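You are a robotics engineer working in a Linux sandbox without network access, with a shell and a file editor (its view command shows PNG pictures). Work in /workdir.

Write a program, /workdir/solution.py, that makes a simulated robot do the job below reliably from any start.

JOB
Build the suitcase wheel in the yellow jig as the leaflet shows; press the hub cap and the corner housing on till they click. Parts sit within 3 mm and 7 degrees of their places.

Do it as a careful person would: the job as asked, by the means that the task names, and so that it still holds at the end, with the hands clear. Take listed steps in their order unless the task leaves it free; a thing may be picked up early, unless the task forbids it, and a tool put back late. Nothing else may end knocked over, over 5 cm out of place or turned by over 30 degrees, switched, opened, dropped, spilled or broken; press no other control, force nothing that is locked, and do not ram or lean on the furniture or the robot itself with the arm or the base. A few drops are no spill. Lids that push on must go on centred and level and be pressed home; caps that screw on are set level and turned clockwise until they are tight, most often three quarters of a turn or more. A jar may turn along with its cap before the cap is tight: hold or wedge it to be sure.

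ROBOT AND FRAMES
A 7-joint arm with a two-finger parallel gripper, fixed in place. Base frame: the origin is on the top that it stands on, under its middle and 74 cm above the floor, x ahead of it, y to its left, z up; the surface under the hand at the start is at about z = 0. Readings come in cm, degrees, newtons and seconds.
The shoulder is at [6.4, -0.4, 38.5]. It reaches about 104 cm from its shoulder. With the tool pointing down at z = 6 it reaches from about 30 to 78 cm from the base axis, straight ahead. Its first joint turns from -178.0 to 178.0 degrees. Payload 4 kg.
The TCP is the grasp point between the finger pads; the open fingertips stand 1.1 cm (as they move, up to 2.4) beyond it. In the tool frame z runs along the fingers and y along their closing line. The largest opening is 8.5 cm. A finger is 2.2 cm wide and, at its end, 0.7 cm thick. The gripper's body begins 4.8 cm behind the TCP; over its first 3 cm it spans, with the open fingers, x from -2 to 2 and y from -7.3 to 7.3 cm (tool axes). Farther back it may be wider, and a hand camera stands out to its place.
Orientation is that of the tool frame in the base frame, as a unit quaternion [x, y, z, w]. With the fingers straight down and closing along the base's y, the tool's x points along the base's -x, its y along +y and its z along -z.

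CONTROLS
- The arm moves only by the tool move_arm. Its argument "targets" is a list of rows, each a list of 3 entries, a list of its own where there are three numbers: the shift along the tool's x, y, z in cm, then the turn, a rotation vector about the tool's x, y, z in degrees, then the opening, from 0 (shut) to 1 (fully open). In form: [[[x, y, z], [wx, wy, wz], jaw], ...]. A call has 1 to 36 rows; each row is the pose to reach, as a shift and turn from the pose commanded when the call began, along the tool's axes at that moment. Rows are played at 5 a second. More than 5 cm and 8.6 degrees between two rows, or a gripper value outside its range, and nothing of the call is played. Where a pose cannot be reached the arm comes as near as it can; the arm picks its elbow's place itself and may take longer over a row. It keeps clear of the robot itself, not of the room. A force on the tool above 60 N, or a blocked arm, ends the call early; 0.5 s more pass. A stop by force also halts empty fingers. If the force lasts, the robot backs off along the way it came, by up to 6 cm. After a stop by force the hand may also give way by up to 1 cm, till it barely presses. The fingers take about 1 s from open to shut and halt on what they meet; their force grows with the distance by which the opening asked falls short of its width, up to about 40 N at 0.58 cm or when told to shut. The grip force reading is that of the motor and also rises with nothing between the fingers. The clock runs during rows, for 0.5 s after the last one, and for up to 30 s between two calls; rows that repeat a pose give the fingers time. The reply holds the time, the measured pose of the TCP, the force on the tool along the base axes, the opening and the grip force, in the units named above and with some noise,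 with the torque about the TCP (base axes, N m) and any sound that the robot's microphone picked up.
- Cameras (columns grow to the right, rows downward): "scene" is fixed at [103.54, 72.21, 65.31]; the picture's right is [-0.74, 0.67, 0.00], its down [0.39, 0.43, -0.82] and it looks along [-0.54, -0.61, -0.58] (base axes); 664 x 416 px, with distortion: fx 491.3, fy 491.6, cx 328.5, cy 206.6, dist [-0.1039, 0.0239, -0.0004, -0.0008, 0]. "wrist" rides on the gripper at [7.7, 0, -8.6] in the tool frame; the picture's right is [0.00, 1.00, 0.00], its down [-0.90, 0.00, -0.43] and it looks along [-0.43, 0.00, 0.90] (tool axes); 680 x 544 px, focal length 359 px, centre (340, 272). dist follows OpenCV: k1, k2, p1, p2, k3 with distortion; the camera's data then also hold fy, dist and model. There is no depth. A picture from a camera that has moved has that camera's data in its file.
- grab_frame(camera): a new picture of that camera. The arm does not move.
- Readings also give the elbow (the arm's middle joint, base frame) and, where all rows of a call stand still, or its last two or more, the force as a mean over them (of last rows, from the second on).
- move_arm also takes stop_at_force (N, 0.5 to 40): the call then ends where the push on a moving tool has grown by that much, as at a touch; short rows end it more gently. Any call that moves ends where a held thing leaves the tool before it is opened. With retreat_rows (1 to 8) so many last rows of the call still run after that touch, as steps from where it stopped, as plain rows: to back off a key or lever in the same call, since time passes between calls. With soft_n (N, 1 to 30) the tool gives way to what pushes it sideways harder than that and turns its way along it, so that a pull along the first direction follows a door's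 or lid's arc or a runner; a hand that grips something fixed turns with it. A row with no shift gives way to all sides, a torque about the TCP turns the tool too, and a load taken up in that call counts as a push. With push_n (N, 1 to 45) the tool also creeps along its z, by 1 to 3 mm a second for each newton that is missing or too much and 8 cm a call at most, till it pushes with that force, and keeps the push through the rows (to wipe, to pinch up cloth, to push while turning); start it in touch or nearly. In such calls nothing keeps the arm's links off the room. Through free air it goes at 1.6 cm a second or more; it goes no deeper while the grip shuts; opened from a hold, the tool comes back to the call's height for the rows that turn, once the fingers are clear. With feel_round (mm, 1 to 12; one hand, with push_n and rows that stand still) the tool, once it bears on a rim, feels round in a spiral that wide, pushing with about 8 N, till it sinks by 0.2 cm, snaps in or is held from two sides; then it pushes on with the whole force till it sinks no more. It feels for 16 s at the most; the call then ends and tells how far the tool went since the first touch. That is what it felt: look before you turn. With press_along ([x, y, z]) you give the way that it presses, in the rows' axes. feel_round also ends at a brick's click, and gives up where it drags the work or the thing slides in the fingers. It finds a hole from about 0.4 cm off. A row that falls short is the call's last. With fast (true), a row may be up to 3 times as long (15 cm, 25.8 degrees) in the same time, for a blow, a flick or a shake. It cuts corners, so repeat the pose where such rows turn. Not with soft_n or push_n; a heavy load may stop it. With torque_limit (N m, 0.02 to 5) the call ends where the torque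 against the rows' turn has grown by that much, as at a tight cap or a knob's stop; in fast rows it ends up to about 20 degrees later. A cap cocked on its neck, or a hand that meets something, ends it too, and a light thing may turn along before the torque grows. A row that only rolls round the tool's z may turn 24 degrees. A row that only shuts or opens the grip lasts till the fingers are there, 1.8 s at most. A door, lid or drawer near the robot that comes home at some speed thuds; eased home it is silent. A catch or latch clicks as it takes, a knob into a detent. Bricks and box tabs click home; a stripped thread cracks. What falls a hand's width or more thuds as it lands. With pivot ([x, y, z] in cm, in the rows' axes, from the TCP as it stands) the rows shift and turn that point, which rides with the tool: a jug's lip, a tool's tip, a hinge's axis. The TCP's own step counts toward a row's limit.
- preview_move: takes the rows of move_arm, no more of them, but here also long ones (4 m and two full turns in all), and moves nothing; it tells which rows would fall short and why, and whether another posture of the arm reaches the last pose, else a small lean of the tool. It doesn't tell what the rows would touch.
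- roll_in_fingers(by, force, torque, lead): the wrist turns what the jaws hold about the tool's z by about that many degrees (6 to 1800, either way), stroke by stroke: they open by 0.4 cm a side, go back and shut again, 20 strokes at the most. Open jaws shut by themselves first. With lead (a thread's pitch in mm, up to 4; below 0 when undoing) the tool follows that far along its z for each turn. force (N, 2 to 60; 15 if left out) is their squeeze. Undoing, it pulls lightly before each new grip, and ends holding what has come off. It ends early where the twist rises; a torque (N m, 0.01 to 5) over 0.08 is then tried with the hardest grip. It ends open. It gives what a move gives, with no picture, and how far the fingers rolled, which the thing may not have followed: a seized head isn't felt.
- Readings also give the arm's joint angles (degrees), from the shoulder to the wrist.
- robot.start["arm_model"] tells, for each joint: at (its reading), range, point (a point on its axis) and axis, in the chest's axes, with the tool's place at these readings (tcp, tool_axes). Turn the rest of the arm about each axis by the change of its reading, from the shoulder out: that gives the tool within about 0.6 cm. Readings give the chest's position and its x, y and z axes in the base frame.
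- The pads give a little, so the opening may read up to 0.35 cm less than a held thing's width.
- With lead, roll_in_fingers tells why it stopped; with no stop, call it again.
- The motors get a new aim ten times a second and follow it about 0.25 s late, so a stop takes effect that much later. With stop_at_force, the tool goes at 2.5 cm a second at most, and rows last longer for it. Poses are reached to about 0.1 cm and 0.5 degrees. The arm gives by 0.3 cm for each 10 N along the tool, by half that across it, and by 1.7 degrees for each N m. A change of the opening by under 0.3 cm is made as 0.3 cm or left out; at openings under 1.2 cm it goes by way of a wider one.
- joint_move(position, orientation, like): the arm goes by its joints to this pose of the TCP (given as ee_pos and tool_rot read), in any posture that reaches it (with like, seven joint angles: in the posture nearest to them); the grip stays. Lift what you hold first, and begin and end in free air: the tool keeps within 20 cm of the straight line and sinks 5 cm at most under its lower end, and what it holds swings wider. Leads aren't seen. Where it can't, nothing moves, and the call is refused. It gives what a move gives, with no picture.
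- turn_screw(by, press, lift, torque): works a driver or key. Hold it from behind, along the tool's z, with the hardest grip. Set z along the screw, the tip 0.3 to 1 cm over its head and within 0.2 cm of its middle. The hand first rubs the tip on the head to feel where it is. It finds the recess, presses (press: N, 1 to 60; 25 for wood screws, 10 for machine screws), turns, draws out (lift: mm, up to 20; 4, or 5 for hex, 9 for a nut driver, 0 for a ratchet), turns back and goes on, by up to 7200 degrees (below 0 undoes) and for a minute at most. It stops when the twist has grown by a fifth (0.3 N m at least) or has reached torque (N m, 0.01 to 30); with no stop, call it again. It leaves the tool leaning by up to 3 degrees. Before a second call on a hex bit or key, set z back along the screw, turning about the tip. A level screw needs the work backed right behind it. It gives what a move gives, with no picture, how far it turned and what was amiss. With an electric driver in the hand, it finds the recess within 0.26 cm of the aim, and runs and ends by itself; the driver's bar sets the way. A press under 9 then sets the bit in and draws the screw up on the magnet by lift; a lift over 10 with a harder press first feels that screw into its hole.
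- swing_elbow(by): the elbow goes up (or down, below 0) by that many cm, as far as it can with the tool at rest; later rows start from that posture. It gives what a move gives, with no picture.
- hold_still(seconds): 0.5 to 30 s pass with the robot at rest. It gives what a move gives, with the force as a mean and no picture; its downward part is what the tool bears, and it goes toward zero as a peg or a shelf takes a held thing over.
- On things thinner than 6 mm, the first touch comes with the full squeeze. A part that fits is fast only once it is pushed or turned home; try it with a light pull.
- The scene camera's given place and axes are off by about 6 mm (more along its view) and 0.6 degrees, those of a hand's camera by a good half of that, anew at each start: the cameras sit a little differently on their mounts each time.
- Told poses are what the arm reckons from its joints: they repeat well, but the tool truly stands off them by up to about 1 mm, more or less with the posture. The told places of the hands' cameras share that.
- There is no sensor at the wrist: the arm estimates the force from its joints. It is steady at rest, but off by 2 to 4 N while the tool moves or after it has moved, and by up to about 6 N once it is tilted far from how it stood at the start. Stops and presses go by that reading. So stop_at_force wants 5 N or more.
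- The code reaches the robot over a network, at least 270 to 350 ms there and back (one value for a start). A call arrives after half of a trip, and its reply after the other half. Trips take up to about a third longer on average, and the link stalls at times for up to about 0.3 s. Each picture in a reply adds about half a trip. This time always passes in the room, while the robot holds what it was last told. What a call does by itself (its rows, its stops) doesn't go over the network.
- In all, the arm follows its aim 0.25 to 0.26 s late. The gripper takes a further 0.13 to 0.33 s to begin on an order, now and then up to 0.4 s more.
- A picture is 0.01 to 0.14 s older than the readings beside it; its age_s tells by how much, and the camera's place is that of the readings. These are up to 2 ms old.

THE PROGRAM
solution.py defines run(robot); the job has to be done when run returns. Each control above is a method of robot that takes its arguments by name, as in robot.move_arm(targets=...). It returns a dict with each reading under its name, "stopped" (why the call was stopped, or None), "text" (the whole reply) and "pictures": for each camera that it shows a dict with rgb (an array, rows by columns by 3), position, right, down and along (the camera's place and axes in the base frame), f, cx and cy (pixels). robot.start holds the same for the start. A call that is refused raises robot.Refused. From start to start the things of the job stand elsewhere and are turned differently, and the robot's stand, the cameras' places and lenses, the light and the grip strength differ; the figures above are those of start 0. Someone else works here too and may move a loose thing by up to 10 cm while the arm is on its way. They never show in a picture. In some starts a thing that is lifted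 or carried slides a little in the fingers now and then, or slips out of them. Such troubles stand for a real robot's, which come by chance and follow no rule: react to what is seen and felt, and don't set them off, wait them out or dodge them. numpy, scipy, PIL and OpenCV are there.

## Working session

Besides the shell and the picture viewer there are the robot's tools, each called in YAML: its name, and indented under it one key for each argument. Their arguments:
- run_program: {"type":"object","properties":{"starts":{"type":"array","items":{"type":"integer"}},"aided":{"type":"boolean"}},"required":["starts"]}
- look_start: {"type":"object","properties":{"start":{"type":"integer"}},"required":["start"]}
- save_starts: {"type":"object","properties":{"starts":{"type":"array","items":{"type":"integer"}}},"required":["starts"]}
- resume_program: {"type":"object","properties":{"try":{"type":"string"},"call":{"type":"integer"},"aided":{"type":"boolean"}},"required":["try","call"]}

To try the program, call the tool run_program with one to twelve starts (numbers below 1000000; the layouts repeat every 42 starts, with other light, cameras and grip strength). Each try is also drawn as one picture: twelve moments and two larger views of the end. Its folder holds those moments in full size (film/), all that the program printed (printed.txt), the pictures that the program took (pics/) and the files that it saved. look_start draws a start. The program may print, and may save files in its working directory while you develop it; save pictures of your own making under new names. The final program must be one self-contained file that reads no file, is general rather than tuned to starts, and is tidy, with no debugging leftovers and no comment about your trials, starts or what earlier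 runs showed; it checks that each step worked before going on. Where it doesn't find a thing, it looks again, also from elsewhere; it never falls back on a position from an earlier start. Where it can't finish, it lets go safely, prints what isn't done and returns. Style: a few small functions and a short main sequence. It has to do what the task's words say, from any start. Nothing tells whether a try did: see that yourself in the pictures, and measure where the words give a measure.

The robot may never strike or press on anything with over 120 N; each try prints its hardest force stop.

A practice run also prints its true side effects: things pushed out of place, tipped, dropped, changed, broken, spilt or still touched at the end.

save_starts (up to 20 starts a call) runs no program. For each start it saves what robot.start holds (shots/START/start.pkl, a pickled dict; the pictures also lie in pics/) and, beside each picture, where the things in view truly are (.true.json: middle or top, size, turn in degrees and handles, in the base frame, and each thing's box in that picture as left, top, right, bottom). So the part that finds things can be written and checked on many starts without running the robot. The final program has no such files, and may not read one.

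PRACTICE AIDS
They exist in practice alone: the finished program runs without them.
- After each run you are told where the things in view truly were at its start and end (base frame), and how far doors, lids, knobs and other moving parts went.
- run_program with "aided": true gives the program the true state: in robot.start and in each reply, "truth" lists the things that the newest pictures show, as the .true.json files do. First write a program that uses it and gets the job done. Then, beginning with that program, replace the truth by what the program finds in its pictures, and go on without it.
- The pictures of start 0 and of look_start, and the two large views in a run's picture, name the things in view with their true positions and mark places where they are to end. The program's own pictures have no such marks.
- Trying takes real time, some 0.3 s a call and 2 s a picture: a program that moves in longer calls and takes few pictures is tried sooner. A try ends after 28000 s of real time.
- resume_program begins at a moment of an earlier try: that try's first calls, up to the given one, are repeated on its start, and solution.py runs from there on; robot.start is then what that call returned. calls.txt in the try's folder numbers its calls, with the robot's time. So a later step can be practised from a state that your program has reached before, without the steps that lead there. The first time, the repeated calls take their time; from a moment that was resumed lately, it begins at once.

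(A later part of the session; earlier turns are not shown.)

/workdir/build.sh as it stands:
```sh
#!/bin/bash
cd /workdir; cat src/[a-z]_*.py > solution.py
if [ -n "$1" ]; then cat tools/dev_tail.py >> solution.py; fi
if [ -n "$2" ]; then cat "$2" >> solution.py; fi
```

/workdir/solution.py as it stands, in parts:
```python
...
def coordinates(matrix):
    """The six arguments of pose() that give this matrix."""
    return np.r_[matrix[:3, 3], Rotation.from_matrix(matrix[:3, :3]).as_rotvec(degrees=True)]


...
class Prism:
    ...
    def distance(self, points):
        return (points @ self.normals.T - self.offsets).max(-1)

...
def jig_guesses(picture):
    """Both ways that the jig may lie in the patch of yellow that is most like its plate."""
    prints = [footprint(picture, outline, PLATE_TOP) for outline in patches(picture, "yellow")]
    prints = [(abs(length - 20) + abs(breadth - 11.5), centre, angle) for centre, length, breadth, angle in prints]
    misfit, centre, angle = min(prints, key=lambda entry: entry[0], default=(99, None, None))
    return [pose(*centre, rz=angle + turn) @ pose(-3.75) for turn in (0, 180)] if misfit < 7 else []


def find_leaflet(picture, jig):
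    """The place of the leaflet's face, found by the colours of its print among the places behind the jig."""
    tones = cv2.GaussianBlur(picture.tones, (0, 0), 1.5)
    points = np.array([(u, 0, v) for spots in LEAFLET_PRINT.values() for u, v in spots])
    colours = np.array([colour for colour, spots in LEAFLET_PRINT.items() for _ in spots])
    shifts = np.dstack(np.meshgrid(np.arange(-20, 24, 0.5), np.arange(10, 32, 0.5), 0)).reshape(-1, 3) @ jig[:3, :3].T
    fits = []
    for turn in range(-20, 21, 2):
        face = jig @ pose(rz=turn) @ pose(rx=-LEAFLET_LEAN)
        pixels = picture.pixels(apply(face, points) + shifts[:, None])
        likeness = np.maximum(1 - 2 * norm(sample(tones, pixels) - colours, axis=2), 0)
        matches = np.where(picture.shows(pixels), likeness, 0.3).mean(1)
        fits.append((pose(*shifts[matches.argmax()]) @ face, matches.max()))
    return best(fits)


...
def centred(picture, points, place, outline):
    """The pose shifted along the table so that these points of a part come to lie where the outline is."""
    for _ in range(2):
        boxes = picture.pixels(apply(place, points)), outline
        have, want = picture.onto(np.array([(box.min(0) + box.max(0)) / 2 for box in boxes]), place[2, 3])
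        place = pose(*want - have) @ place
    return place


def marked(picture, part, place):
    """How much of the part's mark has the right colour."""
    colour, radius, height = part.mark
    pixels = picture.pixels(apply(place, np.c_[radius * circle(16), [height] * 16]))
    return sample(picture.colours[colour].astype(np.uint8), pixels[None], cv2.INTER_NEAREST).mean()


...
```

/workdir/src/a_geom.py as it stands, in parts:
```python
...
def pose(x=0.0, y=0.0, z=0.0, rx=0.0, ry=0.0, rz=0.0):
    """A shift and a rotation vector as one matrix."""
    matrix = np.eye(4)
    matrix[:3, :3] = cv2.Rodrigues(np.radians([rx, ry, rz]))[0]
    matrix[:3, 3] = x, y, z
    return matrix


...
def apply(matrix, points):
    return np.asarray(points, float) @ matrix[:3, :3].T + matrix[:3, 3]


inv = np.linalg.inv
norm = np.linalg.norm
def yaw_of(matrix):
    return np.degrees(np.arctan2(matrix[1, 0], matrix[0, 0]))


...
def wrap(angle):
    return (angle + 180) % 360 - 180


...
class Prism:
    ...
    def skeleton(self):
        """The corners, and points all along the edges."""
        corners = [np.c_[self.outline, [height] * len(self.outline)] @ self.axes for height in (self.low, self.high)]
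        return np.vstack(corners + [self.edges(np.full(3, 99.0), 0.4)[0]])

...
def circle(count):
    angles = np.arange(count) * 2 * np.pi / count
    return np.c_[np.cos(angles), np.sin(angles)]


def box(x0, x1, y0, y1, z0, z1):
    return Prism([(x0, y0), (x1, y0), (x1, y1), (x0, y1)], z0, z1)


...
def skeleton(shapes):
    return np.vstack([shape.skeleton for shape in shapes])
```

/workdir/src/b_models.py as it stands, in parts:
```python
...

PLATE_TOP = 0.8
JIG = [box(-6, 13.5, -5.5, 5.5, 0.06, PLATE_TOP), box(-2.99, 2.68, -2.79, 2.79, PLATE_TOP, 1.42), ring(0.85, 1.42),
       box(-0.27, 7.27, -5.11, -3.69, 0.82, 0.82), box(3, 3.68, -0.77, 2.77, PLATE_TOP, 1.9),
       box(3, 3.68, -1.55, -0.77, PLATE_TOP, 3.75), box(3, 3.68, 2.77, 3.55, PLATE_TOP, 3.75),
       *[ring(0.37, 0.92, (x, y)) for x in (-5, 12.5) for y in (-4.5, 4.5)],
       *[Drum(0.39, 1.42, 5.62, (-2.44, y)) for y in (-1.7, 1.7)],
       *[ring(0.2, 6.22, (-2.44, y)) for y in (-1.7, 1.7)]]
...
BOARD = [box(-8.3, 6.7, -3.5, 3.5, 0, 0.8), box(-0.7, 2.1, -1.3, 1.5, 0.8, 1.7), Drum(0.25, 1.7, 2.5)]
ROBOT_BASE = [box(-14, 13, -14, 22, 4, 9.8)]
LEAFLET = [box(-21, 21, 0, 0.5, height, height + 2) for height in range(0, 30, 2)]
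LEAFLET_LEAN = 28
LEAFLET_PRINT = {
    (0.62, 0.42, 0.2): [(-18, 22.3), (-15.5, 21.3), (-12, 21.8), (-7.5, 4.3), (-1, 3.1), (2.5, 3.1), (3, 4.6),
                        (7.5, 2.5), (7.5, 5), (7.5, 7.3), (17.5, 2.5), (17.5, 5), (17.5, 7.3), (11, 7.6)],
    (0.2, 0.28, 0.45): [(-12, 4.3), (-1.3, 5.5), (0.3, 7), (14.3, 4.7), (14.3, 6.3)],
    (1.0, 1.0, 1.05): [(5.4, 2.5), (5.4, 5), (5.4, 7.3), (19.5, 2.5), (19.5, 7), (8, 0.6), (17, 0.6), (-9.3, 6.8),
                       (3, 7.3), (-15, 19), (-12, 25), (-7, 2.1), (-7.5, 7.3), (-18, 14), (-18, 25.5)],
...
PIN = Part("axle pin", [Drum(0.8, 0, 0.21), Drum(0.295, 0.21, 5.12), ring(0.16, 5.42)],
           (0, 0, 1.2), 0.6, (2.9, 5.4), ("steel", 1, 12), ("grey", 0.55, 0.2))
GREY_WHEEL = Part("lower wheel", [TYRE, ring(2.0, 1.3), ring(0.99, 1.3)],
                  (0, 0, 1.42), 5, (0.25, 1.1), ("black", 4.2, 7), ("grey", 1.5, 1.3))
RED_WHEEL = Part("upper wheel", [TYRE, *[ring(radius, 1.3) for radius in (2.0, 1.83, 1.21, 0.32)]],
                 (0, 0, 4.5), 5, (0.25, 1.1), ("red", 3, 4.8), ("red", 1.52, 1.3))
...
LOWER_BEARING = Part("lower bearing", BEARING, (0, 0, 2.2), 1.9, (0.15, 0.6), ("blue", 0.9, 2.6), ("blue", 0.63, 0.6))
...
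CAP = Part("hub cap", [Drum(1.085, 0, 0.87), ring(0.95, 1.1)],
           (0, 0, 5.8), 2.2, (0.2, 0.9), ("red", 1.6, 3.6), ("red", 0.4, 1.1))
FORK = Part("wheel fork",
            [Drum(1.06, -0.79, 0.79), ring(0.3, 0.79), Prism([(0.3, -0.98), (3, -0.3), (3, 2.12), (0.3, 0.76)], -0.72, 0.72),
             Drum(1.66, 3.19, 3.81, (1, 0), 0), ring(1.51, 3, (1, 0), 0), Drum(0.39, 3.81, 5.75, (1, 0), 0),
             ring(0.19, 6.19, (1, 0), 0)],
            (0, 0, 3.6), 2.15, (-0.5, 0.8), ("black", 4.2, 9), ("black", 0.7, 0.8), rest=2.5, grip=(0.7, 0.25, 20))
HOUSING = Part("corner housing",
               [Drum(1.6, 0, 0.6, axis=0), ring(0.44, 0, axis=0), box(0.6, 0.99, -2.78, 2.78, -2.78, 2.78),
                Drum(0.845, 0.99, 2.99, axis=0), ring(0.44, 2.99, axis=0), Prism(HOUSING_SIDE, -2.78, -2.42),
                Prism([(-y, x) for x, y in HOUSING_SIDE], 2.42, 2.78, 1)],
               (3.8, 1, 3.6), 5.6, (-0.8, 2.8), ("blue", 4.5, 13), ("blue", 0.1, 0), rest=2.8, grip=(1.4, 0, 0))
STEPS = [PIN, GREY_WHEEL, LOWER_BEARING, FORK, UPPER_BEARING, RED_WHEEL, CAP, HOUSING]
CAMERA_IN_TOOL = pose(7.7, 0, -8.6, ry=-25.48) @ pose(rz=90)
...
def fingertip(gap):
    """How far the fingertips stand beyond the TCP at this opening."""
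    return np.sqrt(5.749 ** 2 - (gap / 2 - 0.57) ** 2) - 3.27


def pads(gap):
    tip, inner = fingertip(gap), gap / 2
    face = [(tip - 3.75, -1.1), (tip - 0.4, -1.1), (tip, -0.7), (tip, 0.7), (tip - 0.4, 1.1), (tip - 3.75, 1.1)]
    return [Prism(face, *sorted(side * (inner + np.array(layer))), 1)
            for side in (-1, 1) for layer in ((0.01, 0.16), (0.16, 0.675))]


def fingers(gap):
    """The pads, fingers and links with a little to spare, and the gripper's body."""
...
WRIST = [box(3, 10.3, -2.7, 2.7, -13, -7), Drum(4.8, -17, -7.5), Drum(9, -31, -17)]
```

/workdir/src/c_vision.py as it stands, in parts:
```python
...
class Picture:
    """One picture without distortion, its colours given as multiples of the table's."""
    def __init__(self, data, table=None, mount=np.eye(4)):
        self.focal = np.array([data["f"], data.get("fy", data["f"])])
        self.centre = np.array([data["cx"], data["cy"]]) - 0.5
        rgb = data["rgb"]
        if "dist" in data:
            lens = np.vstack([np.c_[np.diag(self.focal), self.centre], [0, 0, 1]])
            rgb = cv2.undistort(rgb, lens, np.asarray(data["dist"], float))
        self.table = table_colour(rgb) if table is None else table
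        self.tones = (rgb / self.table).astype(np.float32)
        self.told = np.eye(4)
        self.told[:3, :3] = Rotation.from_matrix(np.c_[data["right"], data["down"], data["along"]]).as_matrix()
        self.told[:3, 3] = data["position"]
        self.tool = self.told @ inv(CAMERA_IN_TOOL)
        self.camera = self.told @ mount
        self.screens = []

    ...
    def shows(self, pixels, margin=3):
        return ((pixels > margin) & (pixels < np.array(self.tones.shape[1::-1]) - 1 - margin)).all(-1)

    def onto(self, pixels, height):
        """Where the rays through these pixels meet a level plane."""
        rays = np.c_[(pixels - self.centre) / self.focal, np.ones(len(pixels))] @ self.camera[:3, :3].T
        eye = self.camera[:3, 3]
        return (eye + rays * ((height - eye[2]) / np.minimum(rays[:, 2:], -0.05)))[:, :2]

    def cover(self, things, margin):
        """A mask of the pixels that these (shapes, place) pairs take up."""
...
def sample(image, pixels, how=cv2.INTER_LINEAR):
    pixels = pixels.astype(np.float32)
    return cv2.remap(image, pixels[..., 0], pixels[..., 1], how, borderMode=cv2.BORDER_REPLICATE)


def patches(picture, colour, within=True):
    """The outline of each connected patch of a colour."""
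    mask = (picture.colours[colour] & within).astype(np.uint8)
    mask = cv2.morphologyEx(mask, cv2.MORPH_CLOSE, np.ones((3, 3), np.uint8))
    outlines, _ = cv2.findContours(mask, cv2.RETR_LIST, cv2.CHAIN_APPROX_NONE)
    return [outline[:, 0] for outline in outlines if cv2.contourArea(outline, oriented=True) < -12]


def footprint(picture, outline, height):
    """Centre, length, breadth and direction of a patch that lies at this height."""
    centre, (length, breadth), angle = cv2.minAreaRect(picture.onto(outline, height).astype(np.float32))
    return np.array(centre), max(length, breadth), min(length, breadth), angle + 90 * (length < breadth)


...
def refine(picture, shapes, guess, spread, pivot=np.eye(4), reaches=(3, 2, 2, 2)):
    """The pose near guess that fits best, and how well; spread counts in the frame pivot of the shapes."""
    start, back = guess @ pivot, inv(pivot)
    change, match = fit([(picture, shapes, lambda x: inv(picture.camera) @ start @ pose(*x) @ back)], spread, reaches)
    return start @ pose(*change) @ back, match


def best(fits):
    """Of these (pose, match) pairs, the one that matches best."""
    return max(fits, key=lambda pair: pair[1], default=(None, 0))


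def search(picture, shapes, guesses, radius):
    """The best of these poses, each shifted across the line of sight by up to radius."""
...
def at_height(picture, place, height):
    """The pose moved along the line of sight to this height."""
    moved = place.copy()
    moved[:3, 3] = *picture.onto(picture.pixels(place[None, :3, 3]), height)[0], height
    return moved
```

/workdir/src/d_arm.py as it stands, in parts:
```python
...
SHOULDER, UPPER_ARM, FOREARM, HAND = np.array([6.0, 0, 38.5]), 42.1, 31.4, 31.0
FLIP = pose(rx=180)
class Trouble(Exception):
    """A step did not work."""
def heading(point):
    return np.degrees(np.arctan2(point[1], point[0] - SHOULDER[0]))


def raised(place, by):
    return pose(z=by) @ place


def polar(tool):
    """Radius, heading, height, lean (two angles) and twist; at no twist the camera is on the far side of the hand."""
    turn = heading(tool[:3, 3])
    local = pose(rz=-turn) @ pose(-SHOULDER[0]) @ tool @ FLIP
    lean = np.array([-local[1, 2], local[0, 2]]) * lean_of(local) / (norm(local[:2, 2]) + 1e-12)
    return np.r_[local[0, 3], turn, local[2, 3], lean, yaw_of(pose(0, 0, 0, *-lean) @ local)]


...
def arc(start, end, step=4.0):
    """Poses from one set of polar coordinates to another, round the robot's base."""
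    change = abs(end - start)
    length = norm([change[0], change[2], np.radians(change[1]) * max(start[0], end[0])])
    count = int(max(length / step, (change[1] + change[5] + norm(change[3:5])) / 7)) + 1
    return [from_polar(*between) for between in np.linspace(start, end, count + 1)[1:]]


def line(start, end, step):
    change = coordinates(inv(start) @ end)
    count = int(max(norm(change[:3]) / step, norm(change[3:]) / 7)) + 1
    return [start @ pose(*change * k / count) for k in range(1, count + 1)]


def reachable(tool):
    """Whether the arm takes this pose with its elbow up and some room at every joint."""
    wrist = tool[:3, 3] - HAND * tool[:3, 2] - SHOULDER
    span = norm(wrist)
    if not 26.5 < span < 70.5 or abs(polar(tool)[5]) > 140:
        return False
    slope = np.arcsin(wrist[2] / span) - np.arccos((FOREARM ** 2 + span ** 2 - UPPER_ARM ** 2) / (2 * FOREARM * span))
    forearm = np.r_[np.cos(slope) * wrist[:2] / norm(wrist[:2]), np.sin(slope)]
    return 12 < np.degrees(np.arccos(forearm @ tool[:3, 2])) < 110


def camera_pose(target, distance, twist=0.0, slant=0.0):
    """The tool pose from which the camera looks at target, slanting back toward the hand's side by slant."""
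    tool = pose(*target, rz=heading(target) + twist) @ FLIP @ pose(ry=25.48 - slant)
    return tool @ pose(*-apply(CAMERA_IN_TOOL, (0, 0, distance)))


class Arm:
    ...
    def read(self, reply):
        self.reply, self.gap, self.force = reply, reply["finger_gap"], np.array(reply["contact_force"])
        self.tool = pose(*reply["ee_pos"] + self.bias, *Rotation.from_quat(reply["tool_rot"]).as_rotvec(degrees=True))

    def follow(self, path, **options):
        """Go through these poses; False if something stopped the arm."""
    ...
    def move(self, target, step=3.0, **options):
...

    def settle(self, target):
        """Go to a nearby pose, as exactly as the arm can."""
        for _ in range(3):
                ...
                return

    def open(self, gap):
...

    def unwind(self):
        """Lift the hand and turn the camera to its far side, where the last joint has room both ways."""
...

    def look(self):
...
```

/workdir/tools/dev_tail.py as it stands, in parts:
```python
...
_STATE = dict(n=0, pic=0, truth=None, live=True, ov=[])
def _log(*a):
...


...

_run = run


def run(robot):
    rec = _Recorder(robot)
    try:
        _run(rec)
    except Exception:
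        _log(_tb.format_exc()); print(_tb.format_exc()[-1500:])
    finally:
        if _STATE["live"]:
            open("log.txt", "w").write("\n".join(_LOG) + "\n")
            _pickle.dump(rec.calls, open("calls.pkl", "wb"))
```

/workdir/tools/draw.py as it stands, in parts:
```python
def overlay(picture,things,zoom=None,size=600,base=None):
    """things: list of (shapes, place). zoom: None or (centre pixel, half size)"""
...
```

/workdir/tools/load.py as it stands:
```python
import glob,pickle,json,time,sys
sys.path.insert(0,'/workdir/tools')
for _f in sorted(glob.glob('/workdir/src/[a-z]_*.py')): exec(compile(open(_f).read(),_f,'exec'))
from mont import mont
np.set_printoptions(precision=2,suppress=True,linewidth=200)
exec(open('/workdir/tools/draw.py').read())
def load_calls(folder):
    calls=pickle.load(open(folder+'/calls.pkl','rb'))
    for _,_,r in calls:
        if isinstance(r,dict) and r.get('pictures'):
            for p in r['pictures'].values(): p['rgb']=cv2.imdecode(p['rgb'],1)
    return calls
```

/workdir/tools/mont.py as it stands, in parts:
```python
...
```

```bash
cd /workdir; cat > src/e_find.py <<'E'


# ---------------------------------------------------------------- finding the things


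def find_mount(picture, gap):
    """How the camera truly sits on the hand, told by the finger pads in its picture, and how well they match."""
    guesses = [picture.told @ pose(z=depth) @ inv(CAMERA_IN_TOOL) for depth in np.arange(-1.3, 1.4, 0.2)]
    hand, match = best(refine(picture, pads(gap), search(picture, pads(gap), [guess], 0.9), [0.3] * 3 + [0.4] * 3)
                       for guess in guesses)
    return inv(hand @ CAMERA_IN_TOOL) @ picture.told, match


def jig_guesses(picture):
    """Both ways that the jig may lie in the patch of yellow that is most like its plate."""
    prints = [footprint(picture, outline, PLATE_TOP) for outline in patches(picture, "yellow")]
    prints = [(abs(length - 20) + abs(breadth - 11.5), centre, angle) for centre, length, breadth, angle in prints]
    misfit, centre, angle = min(prints, key=lambda entry: entry[0], default=(99, None, None))
    return [pose(*centre, rz=angle + turn) @ pose(-3.75) for turn in (0, 180)] if misfit < 7 else []


def find_jig(picture):
    return best(refine(picture, JIG, search(picture, JIG, [guess], 1.5), (1, 1, 1, 0.5, 0.5, 3), reaches=(9, 6, 4, 3, 2))
                for guess in jig_guesses(picture))


def find_leaflet(picture, jig):
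    """The place of the leaflet's face, found by the colours of its print among the places behind the jig."""
    tones = cv2.GaussianBlur(picture.tones, (0, 0), 1.5)
    points = np.array([(u, 0, v) for spots in LEAFLET_PRINT.values() for u, v in spots])
    colours = np.array([colour for colour, spots in LEAFLET_PRINT.items() for _ in spots])
    shifts = np.dstack(np.meshgrid(np.arange(-20, 24, 0.5), np.arange(10, 32, 0.5), 0)).reshape(-1, 3) @ jig[:3, :3].T
    fits = []
    for turn in range(-20, 21, 2):
        face = jig @ pose(rz=turn) @ pose(rx=-LEAFLET_LEAN)
        pixels = picture.pixels(apply(face, points) + shifts[:, None])
        likeness = np.maximum(1 - 2 * norm(sample(tones, pixels) - colours, axis=2), 0)
        matches = np.where(picture.shows(pixels), likeness, 0.3).mean(1)
        fits.append((pose(*shifts[matches.argmax()]) @ face, matches.max()))
    return best(fits)


def centred(picture, points, place, outline):
    """The pose shifted along the table so that these points of a part come to lie where the outline is."""
    for _ in range(2):
        boxes = picture.pixels(apply(place, points)), outline
        have, want = picture.onto(np.array([(box.min(0) + box.max(0)) / 2 for box in boxes]), place[2, 3])
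        place = pose(*want - have) @ place
    return place


def share(mask, picture, place, points):
    """How many of these points of a thing fall on the mask."""
    pixels = picture.pixels(apply(place, points))
    return (picture.shows(pixels) * sample(mask.astype(np.uint8), pixels[None], cv2.INTER_NEAREST)).mean()


def marked(picture, part, place):
    """How much of the part's mark has the right colour."""
    colour, radius, height = part.mark
    return share(picture.colours[colour], picture, place, np.c_[radius * circle(16), [height] * 16])


def sight(picture, part, level, free):
    """The places in the free part of the picture where this part lies, each with how well it matches."""
    colour, least, greatest = part.patch
    points, found = skeleton(part.shapes), []
    for outline in patches(picture, colour, free):
        centre, length, _, _ = footprint(picture, outline, level + part.rest + part.mark[2])
        if not least < length < greatest or not 12 < norm(centre - SHOULDER[:2]) < 100:
            continue
        guesses = [centred(picture, points, pose(*centre, level + part.rest, rz=turn), outline)
                   for turn in range(0, 360, 10 if part.grip else 360)]
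        place = at_height(picture, search(picture, part.shapes, guesses, max(0.7, length / 4)), level + part.rest)
        place, match = refine(picture, part.shapes, place, (0.3, 0.3, 0.2, 0, 0, 5 * bool(part.grip)), reaches=(4, 3, 2, 2))
        explained = picture.cover([(part.shapes, place)], 5)[outline[:, 1], outline[:, 0]].mean()
        found.append((place, match * explained * marked(picture, part, place) * share(free, picture, place, points) ** 2))
    return [pair for pair in found if pair[1] > 0.33]


class Bench:
    """What is known of the things on the table."""

    def __init__(self, jig, leaflet):
        self.jig, self.leaflet, self.board = jig, leaflet, []
        self.loose = {part: [] for part in (HOUSING, RED_WHEEL, CAP, LOWER_BEARING, FORK, GREY_WHEEL, PIN)}
        self.mounted = []

    def fixed(self):
        stack = [(part.shapes, self.jig @ pose(*part.seat)) for part in self.mounted]
        return [(JIG, self.jig), (LEAFLET, self.leaflet), (ROBOT_BASE, np.eye(4)), *stack]

    def obstacles(self, but=None):
        """Points all over the things on the table, without the one that lies at but."""
        loose = [(part.shapes, place) for part, found in self.loose.items() for place, _ in found
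                 if but is None or norm((place - but)[:2, 3]) > 1]
        return np.vstack([apply(place, skeleton(shapes)) for shapes, place in self.fixed() + self.board + loose])

    def places(self, part):
        return next(found for kind, found in self.loose.items() if kind.shapes is part.shapes)

    def notice(self, picture):
        """Bring the places of the loose parts up to date with a picture."""
        free = ~picture.cover(self.fixed() + picture.screens, 4)
        for part, known in self.loose.items():
            if sum(done.shapes is part.shapes for done in self.mounted) == sum(step.shapes is part.shapes for step in STEPS):
                continue
            seen = sight(picture, part, self.jig[2, 3], free)
            unseen = [(place, match) for place, match in known if share(free, picture, place, skeleton(part.shapes)) < 0.99
                      and all(norm((place - other)[:2, 3]) > 1.5 for other, _ in seen)]
            known[:] = sorted(seen + unseen, key=lambda pair: -pair[1])
            if part is FORK and seen:
                self.board = [(BOARD, raised(known[0][0], -FORK.rest))]
            free &= ~picture.cover([(part.shapes, place) for place, _ in seen] + self.board * (part is FORK), 4)
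E
cat > tools/ev_find.py <<'E'
exec(open('/workdir/tools/load.py').read())
KINDS={'corner housing':[HOUSING],'hub cap':[CAP],'ball bearing':[LOWER_BEARING],'wheel fork':[FORK],'axle pin':[PIN]}
def kind(t):
    if t['name']=='spinner wheel': return RED_WHEEL if t['tilt']>90 else GREY_WHEEL
    return KINDS.get(t['name'],[None])[0]
def prepare(s):
    C=load_calls(f'runs/007_start{s}')
    W=[r['pictures']['wrist'] for n,k,r in C if n=='grab_frame' and k['camera']=='wrist']
    S=[C[0][2]['pictures']['scene']]+[r['pictures']['scene'] for n,k,r in C if n=='grab_frame' and k['camera']=='scene']
    T={(t['name'],tuple(t['centre'])):t for n,k,r in C if isinstance(r,dict) for t in r.get('truth') or []}
    p=Picture(W[0]); table=p.table; mount,_=find_mount(p,8.52)
    P=[Picture(x,table,mount) for x in W]
    for q in P: q.screens=[(fingers(8.52),q.tool)]
    jig,m=find_jig(P[0])
    L=[find_leaflet(q,jig) for q in [Picture(x) for x in S]+P[3:]]
    return P,jig,best(L)[0],list(T.values())
if __name__=='__main__':
    R={}
    for s in (0,2,4,6,7,9,11,12,14,22,25,28):
        P,jig,leaf,T=prepare(s)
        for i,q in enumerate(P):
            b=Bench(jig,leaf); t0=time.time(); b.notice(q); t0=time.time()-t0
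            free=~q.cover(b.fixed()+q.screens,4)
            for part,F in b.loose.items():
                mine=[t for t in T if kind(t) is part]
                hit=set()
                for pl,m in F:
                    c=apply(pl,{HOUSING:(2.4,0,0),FORK:(2.55,.8,0)}.get(part,(0,0,0)))
                    d=[norm(c[:2]-t['centre'][:2]) for t in mine]; j=int(np.argmin(d))
                    ok=d[j]<0.8
                    if ok: hit.add(j)
                    R.setdefault(part.name,[]).append((ok,m,d[j],s,i,wrap(yaw_of(pl)-mine[j]['yaw']),t0))
                for j,t in enumerate(mine):
                    if j not in hit and share(free,q,pose(*t['centre'][:2],part.rest),skeleton(part.shapes))>.98: print('   missed',part.name,s,i,q.pixels(np.array([t['centre']],float)))
    for n,v in R.items():
        v=np.array(v,float); g=v[v[:,0]>0]; b=v[v[:,0]==0]
        print(n,len(g),'match',np.percentile(g[:,1],[0,10,50]),'err',np.percentile(g[:,2],[50,90,100]),'yaw',np.percentile(g[:,5],[0,10,50,90,100]) if n[:5] in('corne','wheel') else '','t',v[:,6].max().round(1))
        print('    false',len(b),[tuple(np.round(x[1:5],2).tolist()) for x in b[np.argsort(-b[:,1])][:5]])
E
python tools/ev_find.py
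```

```text
   missed wheel fork 2 1 [[465.35 467.73]]
   missed axle pin 7 1 [[485.96 167.34]]
   missed corner housing 7 4 [[401.8  326.16]]
   missed upper wheel 9 1 [[313.66 450.87]]
   missed axle pin 11 1 [[213.67 428.91]]
   missed hub cap 22 1 [[471.93 464.13]]
corner housing 37 match [0.35 0.48 0.69] err [0.18 0.27 0.41] yaw [-33.67 -33.14 -32.48 -31.84 -28.69] t 1.0
    false 0 []
hub cap 48 match [0.48 0.54 0.63] err [0.14 0.24 0.42] yaw  t 1.1
    false 0 []
lower bearing 99 match [0.45 0.52 0.64] err [0.14 0.27 0.71] yaw  t 1.4
    false 0 []
wheel fork 28 match [0.34 0.46 0.56] err [0.16 0.28 0.37] yaw [161.6  162.84 163.82 164.74 164.94] t 1.0
    false 0 []
lower wheel 44 match [0.44 0.62 0.74] err [0.14 0.25 0.34] yaw  t 1.1
    false 0 []
upper wheel 47 match [0.37 0.5  0.71] err [0.16 0.29 0.37] yaw  t 1.4
    false 0 []
axle pin 33 match [0.34 0.4  0.51] err [0.11 0.31 0.5 ] yaw  t 1.0
    false 0 []
```

```bash
cd /workdir; python - <<'E'
s=open('src/b_models.py').read()
s=s.replace("2.15, (-0.5, 0.8), (\"black\", 4.2, 9), (\"black\", 0.7, 0.8), rest=2.5, grip=(0.7, 0.25, 20))","2.12, (-0.5, 0.8), (\"black\", 4.2, 9), (\"black\", 0.7, 0.8), rest=2.5, grip=(0.3, 0.07, 14))")
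s=s.replace("PLATE_TOP = 0.8\n","PLATE_TOP, PIN_TIP, STEM_TIP = 0.8, 6.65, 6.2\n")
open('src/b_models.py','w').write(s)
s=open('src/d_arm.py').read()
s=s.replace("span < 70.5","span < 71.3")
open('src/d_arm.py','w').write(s)
E
cat > src/f_plan.py <<'E'


# ---------------------------------------------------------------- planning


def clearance(tool, gap, obstacles):
    """How near the hand comes to any of these points."""
    points = apply(inv(tool), obstacles[norm(obstacles - tool[:3, 3], axis=1) < 36])
    near = points[norm(points, axis=1) < 14]
    gaps = [shape.distance(near) for shape in fingers(gap)] + [shape.distance(points) for shape in WRIST]
    return np.concatenate(gaps + [[9]]).min()


def roomiest(options, gap, obstacles, room):
    """Of these (cost, tool pose, choice) options, the cheapest choice that the hand can come down to with room to spare."""
    top = np.inf, None
    for cost, tool, choice in sorted(options, key=lambda option: option[0]):
        if cost < top[0] and reachable(tool) and reachable(raised(tool, 11)):
            least = min(clearance(raised(tool, lift), gap, obstacles) for lift in (0, 1.5, 3.5, 6, 9))
            cost += 10 * max(0, room - least) + 20 * max(0, 0.2 - least)
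            if least > -0.1 and cost < top[0]:
                top = cost, choice
    if top[1] is None:
        raise Trouble("the hand has no room to get there")
    return top[1]


def grip_pose(part, turn, tilt):
    """The tool in the part's frame, with the lowest corner of the pads at the foot of the part's band."""
    x, y, direction = part.grip or (0, 0, 0)
    low, high = part.band
    slope = np.tan(np.radians(abs(tilt))) + 1e-6
    corner = max(0.3, min(1.1 * np.hypot(1, slope) - (high - low) * slope, 0.4 * (high - low) / slope))
    side = 1 if tilt >= 0 else -1
    return (pose(x, y, low, rz=direction + turn) @ pose(-side * corner) @ FLIP @ pose(ry=tilt)
            @ pose(side * 1.1, 0, -fingertip(part.width)))


def opening(part):
    return max(part.width + 1.6, 2.6)


def plan_grip(bench, part, place):
    """The tool pose in the part's frame from which to take it."""
    options = []
    for turn in range(0, 360, 180 if part.grip else 10):
        for tilt in (0, 5, 10, 15, 20, 25, 30, 35, 40, 45, -5, -10, -15, -20, -25):
            grip = grip_pose(part, turn, tilt)
            cost = abs(tilt) / 5 + (polar(place @ grip)[5] / 50) ** 2
            options.append((cost, place @ grip, grip))
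    return roomiest(options, opening(part), bench.obstacles(but=place), 1.0)


def plan_seat(bench, part, held):
    """The part's pose in the jig; a round part is turned so that the fingers fit in beside it."""
    options = []
    for turn in [0] if part.grip else range(0, 360, 5):
        seat = pose(*part.seat, rz=turn)
        across = abs(wrap(2 * yaw_of(seat @ inv(held)))) / 2
        tool = bench.jig @ seat @ inv(held)
        options.append((across / 10 + (polar(tool)[5] / 70) ** 2, tool, seat))
    surroundings = [(JIG[4:], bench.jig), (LEAFLET, bench.leaflet), (ROBOT_BASE, np.eye(4))]
    points = np.vstack([apply(place, skeleton(shapes)) for shapes, place in surroundings])
    return roomiest(options, part.width + 0.6, points[points[:, 2] > bench.jig[2, 3] + 1.8], 0.3)


def travel(arm, bench, target):
    """Go up, across and down to a pose, high enough to pass over everything."""
    obstacles = np.vstack([apply(bench.leaflet, skeleton(LEAFLET)), skeleton(ROBOT_BASE)])
    for height in (14.5, 20, 26, 33):
        up, over = (raised(place, max(0.0, height - place[2, 3])) for place in (arm.tool, target))
        across = arc(polar(up), polar(over))
        if min(clearance(place, arm.gap, obstacles) for place in across[:-1] or across) > 1.5:
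            break
    if not arm.follow(line(arm.tool, up, 3) + across + line(over, target, 3) + [target]):
        raise Trouble(f"the arm was stopped on its way ({arm.reply['stopped']})")
E
cat > src/g_work.py <<'E'


# ---------------------------------------------------------------- looking round


def look_at(arm, target, distance, slant):
    arm.follow(arc(polar(arm.tool), polar(camera_pose(target, distance, 0, slant))))
    return arm.look()


def scene_picture(arm):
    return Picture(arm.robot.grab_frame(camera="scene")["pictures"]["scene"])


def find_bench(arm):
    """Find the jig and the leaflet, and on the way learn how the camera sits on the hand."""
    scenes = [Picture(arm.robot.start["pictures"]["scene"]), scene_picture(arm)]
    spots = [apply(guess, (3.75, 0, 0)) for scene in scenes for guess in jig_guesses(scene)[:1]]
    spots += [apply(pose(SHOULDER[0], rz=turn), (50, 0, 0)) for turn in (15, 45, -15, -45, 75, -75)]
    mounts = [find_mount(Picture(arm.robot.start["pictures"]["wrist"]), arm.robot.start["finger_gap"])]
    for spot in spots:
        picture = look_at(arm, spot, 46, 8)
        arm.table, picture.screens = picture.table, []
        mounts.append(find_mount(Picture(picture.data), arm.gap))
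        arm.mount = best(mounts)[0]
        picture.camera = picture.told @ arm.mount
        jig, match = find_jig(picture)
        if match > 0.5:
            leaflet, _ = best(find_leaflet(view, jig) for view in [*scenes, picture])
            return Bench(jig, leaflet)
    raise Trouble("the jig was not found")


def locate(arm, bench, part):
    """Where the part lies; the table is looked over until it turns up."""
    views = [(turn, radius, slant) for turn in (0, 20, -20) for radius, slant in ((40, 8), (64, 0), (19, 24))]
    for turn, radius, slant in views:
        if bench.places(part):
            break
        spot = apply(pose(SHOULDER[0], rz=heading(bench.jig[:3, 3]) + turn), (radius, 0, 0))
        travel(arm, bench, camera_pose(spot, 46, 0, slant))
        bench.notice(arm.look())
    if not bench.places(part):
        raise Trouble("it was not found")
    return bench.places(part)[0][0]


# ---------------------------------------------------------------- taking a part


def measure(picture, part, place, slack):
    """The true pose of a part that stands upright near place."""
    guess = search(picture, part.shapes, [place], slack)
    return refine(picture, part.shapes, guess, (0.3, 0.3, 0.3, 0.4, 0.4, 3 * bool(part.grip)), reaches=(4, 3, 2, 2, 2))


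def track(arm, picture, part, held):
    """The part's pose in the hand, measured anew."""
    picture.screens = [(pads(arm.gap), picture.tool)]
    guess = search(picture, part.shapes, [picture.tool @ held], 0.5)
    pivot = inv(held) @ pose(z=fingertip(arm.gap) - 0.3)
    place, match = refine(picture, part.shapes, guess, (0.1, 0.1, 0.1, 0.5, 1.5, 0.5), pivot, reaches=(4, 3, 2, 2, 2))
    return inv(picture.tool) @ place, match


def take(arm, bench, part):
    """Pick the part up and return its pose in the hand."""
    for _ in range(6):
        place = locate(arm, bench, part)
        grip = plan_grip(bench, part, place)
        arm.open(opening(part))
        travel(arm, bench, raised(place @ grip, 11 - (place @ grip)[2, 3]))
        picture = arm.look()
        bench.notice(picture)
        if not any(norm((seen - place)[:2, 3]) < 1 for seen, _ in bench.places(part)):
            continue
        place, _ = measure(picture, part, place, 1)
        grip = plan_grip(bench, part, place)
        arm.settle(raised(place @ grip, 11 - (place @ grip)[2, 3]))
        if not arm.move(raised(place @ grip, 0.5), step=0.5, stop_at_force=8):
            continue
        place, match = measure(arm.look(), part, place, 0.4)
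        if match < 0.4:
            continue
        arm.settle(raised(place @ grip, 0.3))
        arm.move(place @ grip, step=0.15, stop_at_force=6)
        arm.open(0)
        held, match = track(arm, arm.look(), part, inv(grip))
        if abs(arm.gap - part.width + 0.1) < 0.4 and match > 0.35:
            bench.places(part)[:] = [pair for pair in bench.places(part) if norm((pair[0] - place)[:2, 3]) > 1]
            arm.move(raised(arm.tool, 2), step=0.5)
            return held
        arm.open(opening(part))
    raise Trouble("it could not be picked up")


# ---------------------------------------------------------------- mounting a part


def sight_jig(bench, picture, carried):
    stack = bench.fixed()[3:]
    picture.screens = picture.screens + carried + stack
    jig, match = refine(picture, JIG, bench.jig, (0.2, 0.2, 0.2, 0.3, 0.3, 0.3), reaches=(7, 5, 3, 2, 2))
    if match > 0.4:
        bench.jig = jig


def line_up(arm, bench, part, held, seat, offsets):
    """Bring the held part to each offset from its seat in turn, looking at both before every move."""
    for offset in offsets:
        picture = arm.look()
        held, match = track(arm, picture, part, held)
        picture.screens = [(fingers(arm.gap), picture.tool)]
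        sight_jig(bench, picture, [(part.shapes, picture.tool @ held)])
        arm.settle(bench.jig @ pose(*offset) @ seat @ inv(held))
    return held


def offset_of(bench, part, place):
    return (inv(bench.jig) @ place)[:3, 3] - part.seat


def lower(arm, bench, part, held):
    """Thread the part onto the pin, or stand the pin in its pocket, and let go."""
    seat = plan_seat(bench, part, held)
    entry = 0.25 if part is PIN else PIN_TIP - part.seat[2] - skeleton(part.shapes[:1])[:, 2].min()
    travel(arm, bench, bench.jig @ pose(z=max(entry + 2, 5.5)) @ seat @ inv(held))
    held = line_up(arm, bench, part, held, seat, [(0, 0, entry + 0.8), (0, 0, entry + 0.4)])
    arm.move(bench.jig @ pose(z=-0.6) @ seat @ inv(held), step=0.2, stop_at_force=8)
    _log("ENDED AT", part.name, offset_of(bench, part, arm.tool @ held), "entry", entry)
    picture = arm.look()
    now, match = track(arm, picture, part, held)
    _log("SEEN AT", offset_of(bench, part, arm.tool @ now))
    if offset_of(bench, part, arm.tool @ held)[2] > entry - 0.5 * (part is not PIN) and part is not CAP:
        raise Trouble("blocked")
    arm.open(part.width + 0.9)
    arm.move(raised(arm.tool, 7), step=1.5)
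    picture = arm.look()
    sight_jig(bench, picture, [(part.shapes, bench.jig @ seat)])
    picture.screens = [(fingers(arm.gap), picture.tool)]
    place, match = measure(picture, part, bench.jig @ seat, 0.8)
    _log("RESTS AT", offset_of(bench, part, place), round(match, 2))
    bench.mounted.append(part)
E
cat > src/z_main.py <<'E'


def run(robot):
    arm = Arm(robot)
    arm.unwind()
    bench = find_bench(arm)
    for part in STEPS[:7]:
        lower(arm, bench, part, take(arm, bench, part))
E
python - <<'E'
s=open('/workdir/src/c_vision.py').read()
s=s.replace('''        self.focal = np.array([data["f"]''','''        self.data = data
        self.focal = np.array([data["f"]''')
open('/workdir/src/c_vision.py','w').write(s)
s=open('/workdir/tools/dev_tail.py').read()
s=s.replace('''_run = run
''',open('/workdir/tools/draw.py').read()+'''

def _wrap(name, after):
    inner = globals()[name]

    def outer(*a, **k):
        r = inner(*a, **k)
        after(r, *a, **k)
        return r
    globals()[name] = outer


def _tile(picture, things, text, zoom="auto"):
    img = overlay(picture, things, zoom, 320)
    cv2.putText(img, f"{_STATE['pic']} {text}", (3, 14), 0, 0.45, (0, 255, 255), 1)
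    _STATE["ov"].append(img)


def _m(r, picture, part, place, slack):
    _log("   measure", part.name, r[0][:3, 3], "d", r[0][:3, 3] - place[:3, 3], "tilt", r[0][:2, 2] * 57.3, "m %.2f" % r[1])
    _tile(picture, [(part.shapes, r[0])], "meas %.2f" % r[1])


def _t(r, arm, picture, part, held):
    _log("   track", part.name, r[0][:3, 3], "d", coordinates(r[0] @ inv(held))[3:], r[0][:3, 3] - held[:3, 3], "m %.2f" % r[1])
    _tile(picture, [(part.shapes, picture.tool @ r[0])], "track %.2f" % r[1])


def _j(r, bench, picture, carried):
    _log("   jig", bench.jig[:3, 3], "yaw %.2f" % yaw_of(bench.jig), bench.jig[:2, 2] * 57.3, "m %.2f" % refine(picture, JIG, bench.jig, [1e-3] * 6, reaches=(2,))[1])
    _tile(picture, [(JIG, bench.jig)], "jig", ((340, 300), 230))


def _g(r, bench, part, place):
    _log("   grip", part.name, "at", place[:3, 3], "polar", polar(place @ r))


_wrap("measure", _m); _wrap("track", _t); _wrap("sight_jig", _j); _wrap("plan_grip", _g)
_wrap("plan_seat", lambda r, bench, part, held: _log("   seat", "tool yaw in jig %.0f" % yaw_of(r @ inv(held)), polar(bench.jig @ r @ inv(held))))
_notice = Bench.notice


def _n(self, picture):
    _notice(self, picture)
    _log("   notice", "; ".join(f"{k.name.split()[-1]}{p[:2, 3].round(1)}{m:.2f}" for k, v in self.loose.items() for p, m in v))


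Bench.notice = _n
_run = run
''').replace('''            _pickle.dump(rec.calls, open("calls.pkl", "wb"))
''','''            _pickle.dump(rec.calls, open("calls.pkl", "wb"))
            ov = _STATE["ov"]
            for k in range(0, len(ov), 20):
                page = (ov[k:k + 20] + [np.zeros_like(ov[0])] * 20)[:min(20, (len(ov) - k + 4) // 5 * 5)]
                cv2.imwrite(f"ov{k // 20}.jpg", np.vstack([np.hstack(page[i:i + 5]) for i in range(0, len(page), 5)]))
''')
open('/workdir/tools/dev_tail.py','w').write(s)
E
./build.sh dev; python -c "
exec(open('/workdir/solution.py').read())"
```

```text
(no output)
```

run_program:
  starts: [1]

```text
start 1: the program ran to its end; ended at 44 s after 23 calls; force stops 0; side effects: none; picture: runs/009_start1/film.png
truly, at the start (base frame, cm): axle pin middle [63.1, 30.0, 2.7], turned -1.0 degrees; spinner wheel middle [73.3, 16.0, 0.7], turned 6.0 degrees; ball bearing middle [46.3, 34.3, 0.3], turned -141.0 degrees; wheel fork middle [57.3, 8.3, 2.5], turned 19.0 degrees; ball bearing middle [23.9, 30.4, 0.3], turned -158.0 degrees; spinner wheel middle [35.1, 31.5, 0.7], turned 161.0 degrees; hub cap middle [51.1, 35.4, 0.6], turned 22.0 degrees; corner housing middle [27.6, 13.8, 2.8], turned -156.0 degrees; wheel leaflet middle [47.8, -10.2, 13.3], turned 179.0 degrees; fork board middle [60.5, 9.2, 1.3], turned -178.0 degrees
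truly, at the end (base frame, cm): axle pin middle [62.5, 33.7, 0.6], turned -10.0 degrees; spinner wheel middle [73.3, 16.0, 0.7], turned 6.0 degrees; ball bearing middle [46.3, 34.3, 0.3], turned -141.0 degrees; wheel fork middle [57.3, 8.3, 2.5], turned 19.0 degrees; ball bearing middle [23.9, 30.4, 0.3], turned -158.0 degrees; spinner wheel middle [35.1, 31.5, 0.7], turned 161.0 degrees; hub cap middle [51.1, 35.4, 0.6], turned 22.0 degrees; corner housing middle [27.6, 13.8, 2.8], turned -156.0 degrees; fork board middle [60.5, 9.2, 1.3], turned -178.0 degrees; wheel leaflet middle [47.8, -10.2, 13.3], turned 179.0 degrees
Traceback (most recent call last):
  File "solution.py", line 994, in run
    _run(rec)
    ~~~~^^^^^
  File "solution.py", line 874, in run
    lower(arm, bench, part, take(arm, bench, part))
    ~~~~~^^^^^^^^^^^^^^^^^^^^^^^^^^^^^^^^^^^^^^^^^^
  File "solution.py", line 850, in lower
    travel(arm, bench, bench.jig @ pose(z=max(entry + 2, 5.5)) @ seat @ inv(held))
    ~~~~~~^^^^^^^^^^^^^^^^^^^^^^^^^^^^^^^^^^^^^^^^^^^^^^^^^^^^^^^^^^^^^^^^^^^^^^^^
  File "solution.py", line 723, in travel
    raise Trouble(f"the arm was stopped on its way ({arm.reply['stopped']})")
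<run_path>.Trouble: the arm was stopped on its way (stopped in row 7: the held thing left the tool; the commanded pose is now the measured one)
```

```bash
cd /workdir; cut -c1-260 runs/009_start1/log.txt | head -60
```

```text
#1 move n=2 t=1.1 p=[44.87, 10.09, 37.12] F=[0.0, 0.0, -0.1] gap=8.53 el=78 q7=150  
#2 move n=24 t=6.8 p=[44.86, 10.05, 37.16] F=[-0.5, 0.7, -0.7] gap=8.53 el=79 q7=-3  
#3 picture 1 scene
#4 move n=5 t=10.7 p=[53.66, 23.19, 34.94] F=[-0.3, -1.5, -1.1] gap=8.53 el=78 q7=-8  
#5 picture 2 wrist
#6 move n=6 t=14.8 p=[44.19, 16.72, 35.03] F=[-1.6, -0.4, -1.4] gap=8.53 el=80 q7=-4  
#7 picture 3 wrist
   notice housing[29.8 13.5]0.72; wheel[34.9 31.6]0.72; cap[50.9 35.4]0.65; bearing[46.1 34.3]0.65; fork[59.7  9.2]0.57; wheel[73.1 16.1]0.78; pin[62.9 30. ]0.47
   grip axle pin at [62.91 30.02  0.07] polar [64.34 27.82  5.44 -0.   -0.    2.18]
#8 move n=2 t=18.9 p=[44.13, 16.85, 35.04] F=[-2.0, -0.2, -0.7] gap=2.6 el=80 q7=-4  
#9 move n=12 t=22.2 p=[62.91, 29.88, 10.92] F=[-2.6, 0.7, -0.4] gap=2.6 el=58 q7=-4  
#10 picture 4 wrist
   notice housing[29.8 13.5]0.72; wheel[34.9 31.6]0.72; cap[50.9 35.4]0.65; bearing[46.1 34.3]0.65; fork[59.7  9.2]0.57; wheel[73.1 16.1]0.78; pin[63. 30.]0.42
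   measure axle pin [62.96 29.97 -0.04] d [ 0.05 -0.05 -0.11] tilt [ 0.27 -0.  ] m 0.73
   grip axle pin at [62.96 29.97 -0.04] polar [64.38 27.74  5.33  0.13  0.23  2.26]
#11 move n=2 t=24.4 p=[62.99, 29.93, 10.99] F=[-2.2, 0.9, -0.9] gap=2.6 el=57 q7=-5  
#12 move n=2 t=25.7 p=[63.01, 29.87, 11.07] F=[-1.7, -0.1, -1.5] gap=2.6 el=58 q7=-4  
#13 move n=2 t=26.9 p=[62.93, 29.92, 10.99] F=[-0.9, -0.7, -1.5] gap=2.6 el=57 q7=-4  
#14 move n=12 t=30.2 p=[63.01, 29.86, 5.84] F=[-0.7, -0.7, 1.2] gap=2.6 el=54 q7=-5 {'stop_at_force': 8} 
#15 picture 5 wrist
   measure axle pin [62.96 29.96 -0.08] d [ 0.   -0.01 -0.04] tilt [ 0.21 -0.01] m 0.68
#16 move n=2 t=32.3 p=[63.03, 29.99, 5.55] F=[-0.9, 0.3, 1.1] gap=2.6 el=54 q7=-4  
#17 move n=2 t=33.6 p=[62.96, 29.86, 5.61] F=[-0.5, -1.9, -0.9] gap=2.6 el=54 q7=-4  
#18 move n=2 t=34.8 p=[63.0, 29.81, 5.62] F=[-0.2, 0.1, -0.5] gap=2.6 el=54 q7=-4  
#19 move n=4 t=36.5 p=[62.99, 29.91, 5.29] F=[-0.4, 0.9, 0.1] gap=2.6 el=54 q7=-5 {'stop_at_force': 6} 
#20 move n=2 t=38.6 p=[62.99, 29.91, 5.3] F=[-0.3, 0.8, 0.1] gap=0.6 el=54 q7=-5  
#21 picture 6 wrist
   track axle pin [ 0.02 -0.    5.39] d [ 0.01  0.27 -0.  ] [ 0.02 -0.    0.02] m 0.56
#22 move n=6 t=41.4 p=[63.0, 29.91, 7.3] F=[-1.3, 0.5, -1.8] gap=0.6 el=55 q7=-4  
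   seat tool yaw in jig 180 [ 54.44  23.79   6.67   0.02   0.06 -23.75]
#23 move n=10 t=43.5 p=[57.68, 23.82, 14.5] F=[0.5, 0.8, -1.3] gap=0.0 el=65 q7=-23  stopped in row 7: the held thing left the tool; the commanded pose is now the measured one
Traceback (most recent call last):
  File "solution.py", line 994, in run
    _run(rec)
    ~~~~^^^^^
  File "solution.py", line 874, in run
    lower(arm, bench, part, take(arm, bench, part))
    ~~~~~^^^^^^^^^^^^^^^^^^^^^^^^^^^^^^^^^^^^^^^^^^
  File "solution.py", line 850, in lower
    travel(arm, bench, bench.jig @ pose(z=max(entry + 2, 5.5)) @ seat @ inv(held))
    ~~~~~~^^^^^^^^^^^^^^^^^^^^^^^^^^^^^^^^^^^^^^^^^^^^^^^^^^^^^^^^^^^^^^^^^^^^^^^^
  File "solution.py", line 723, in travel
    raise Trouble(f"the arm was stopped on its way ({arm.reply['stopped']})")
<run_path>.Trouble: the arm was stopped on its way (stopped in row 7: the held thing left the tool; the commanded pose is now the measured one)
```

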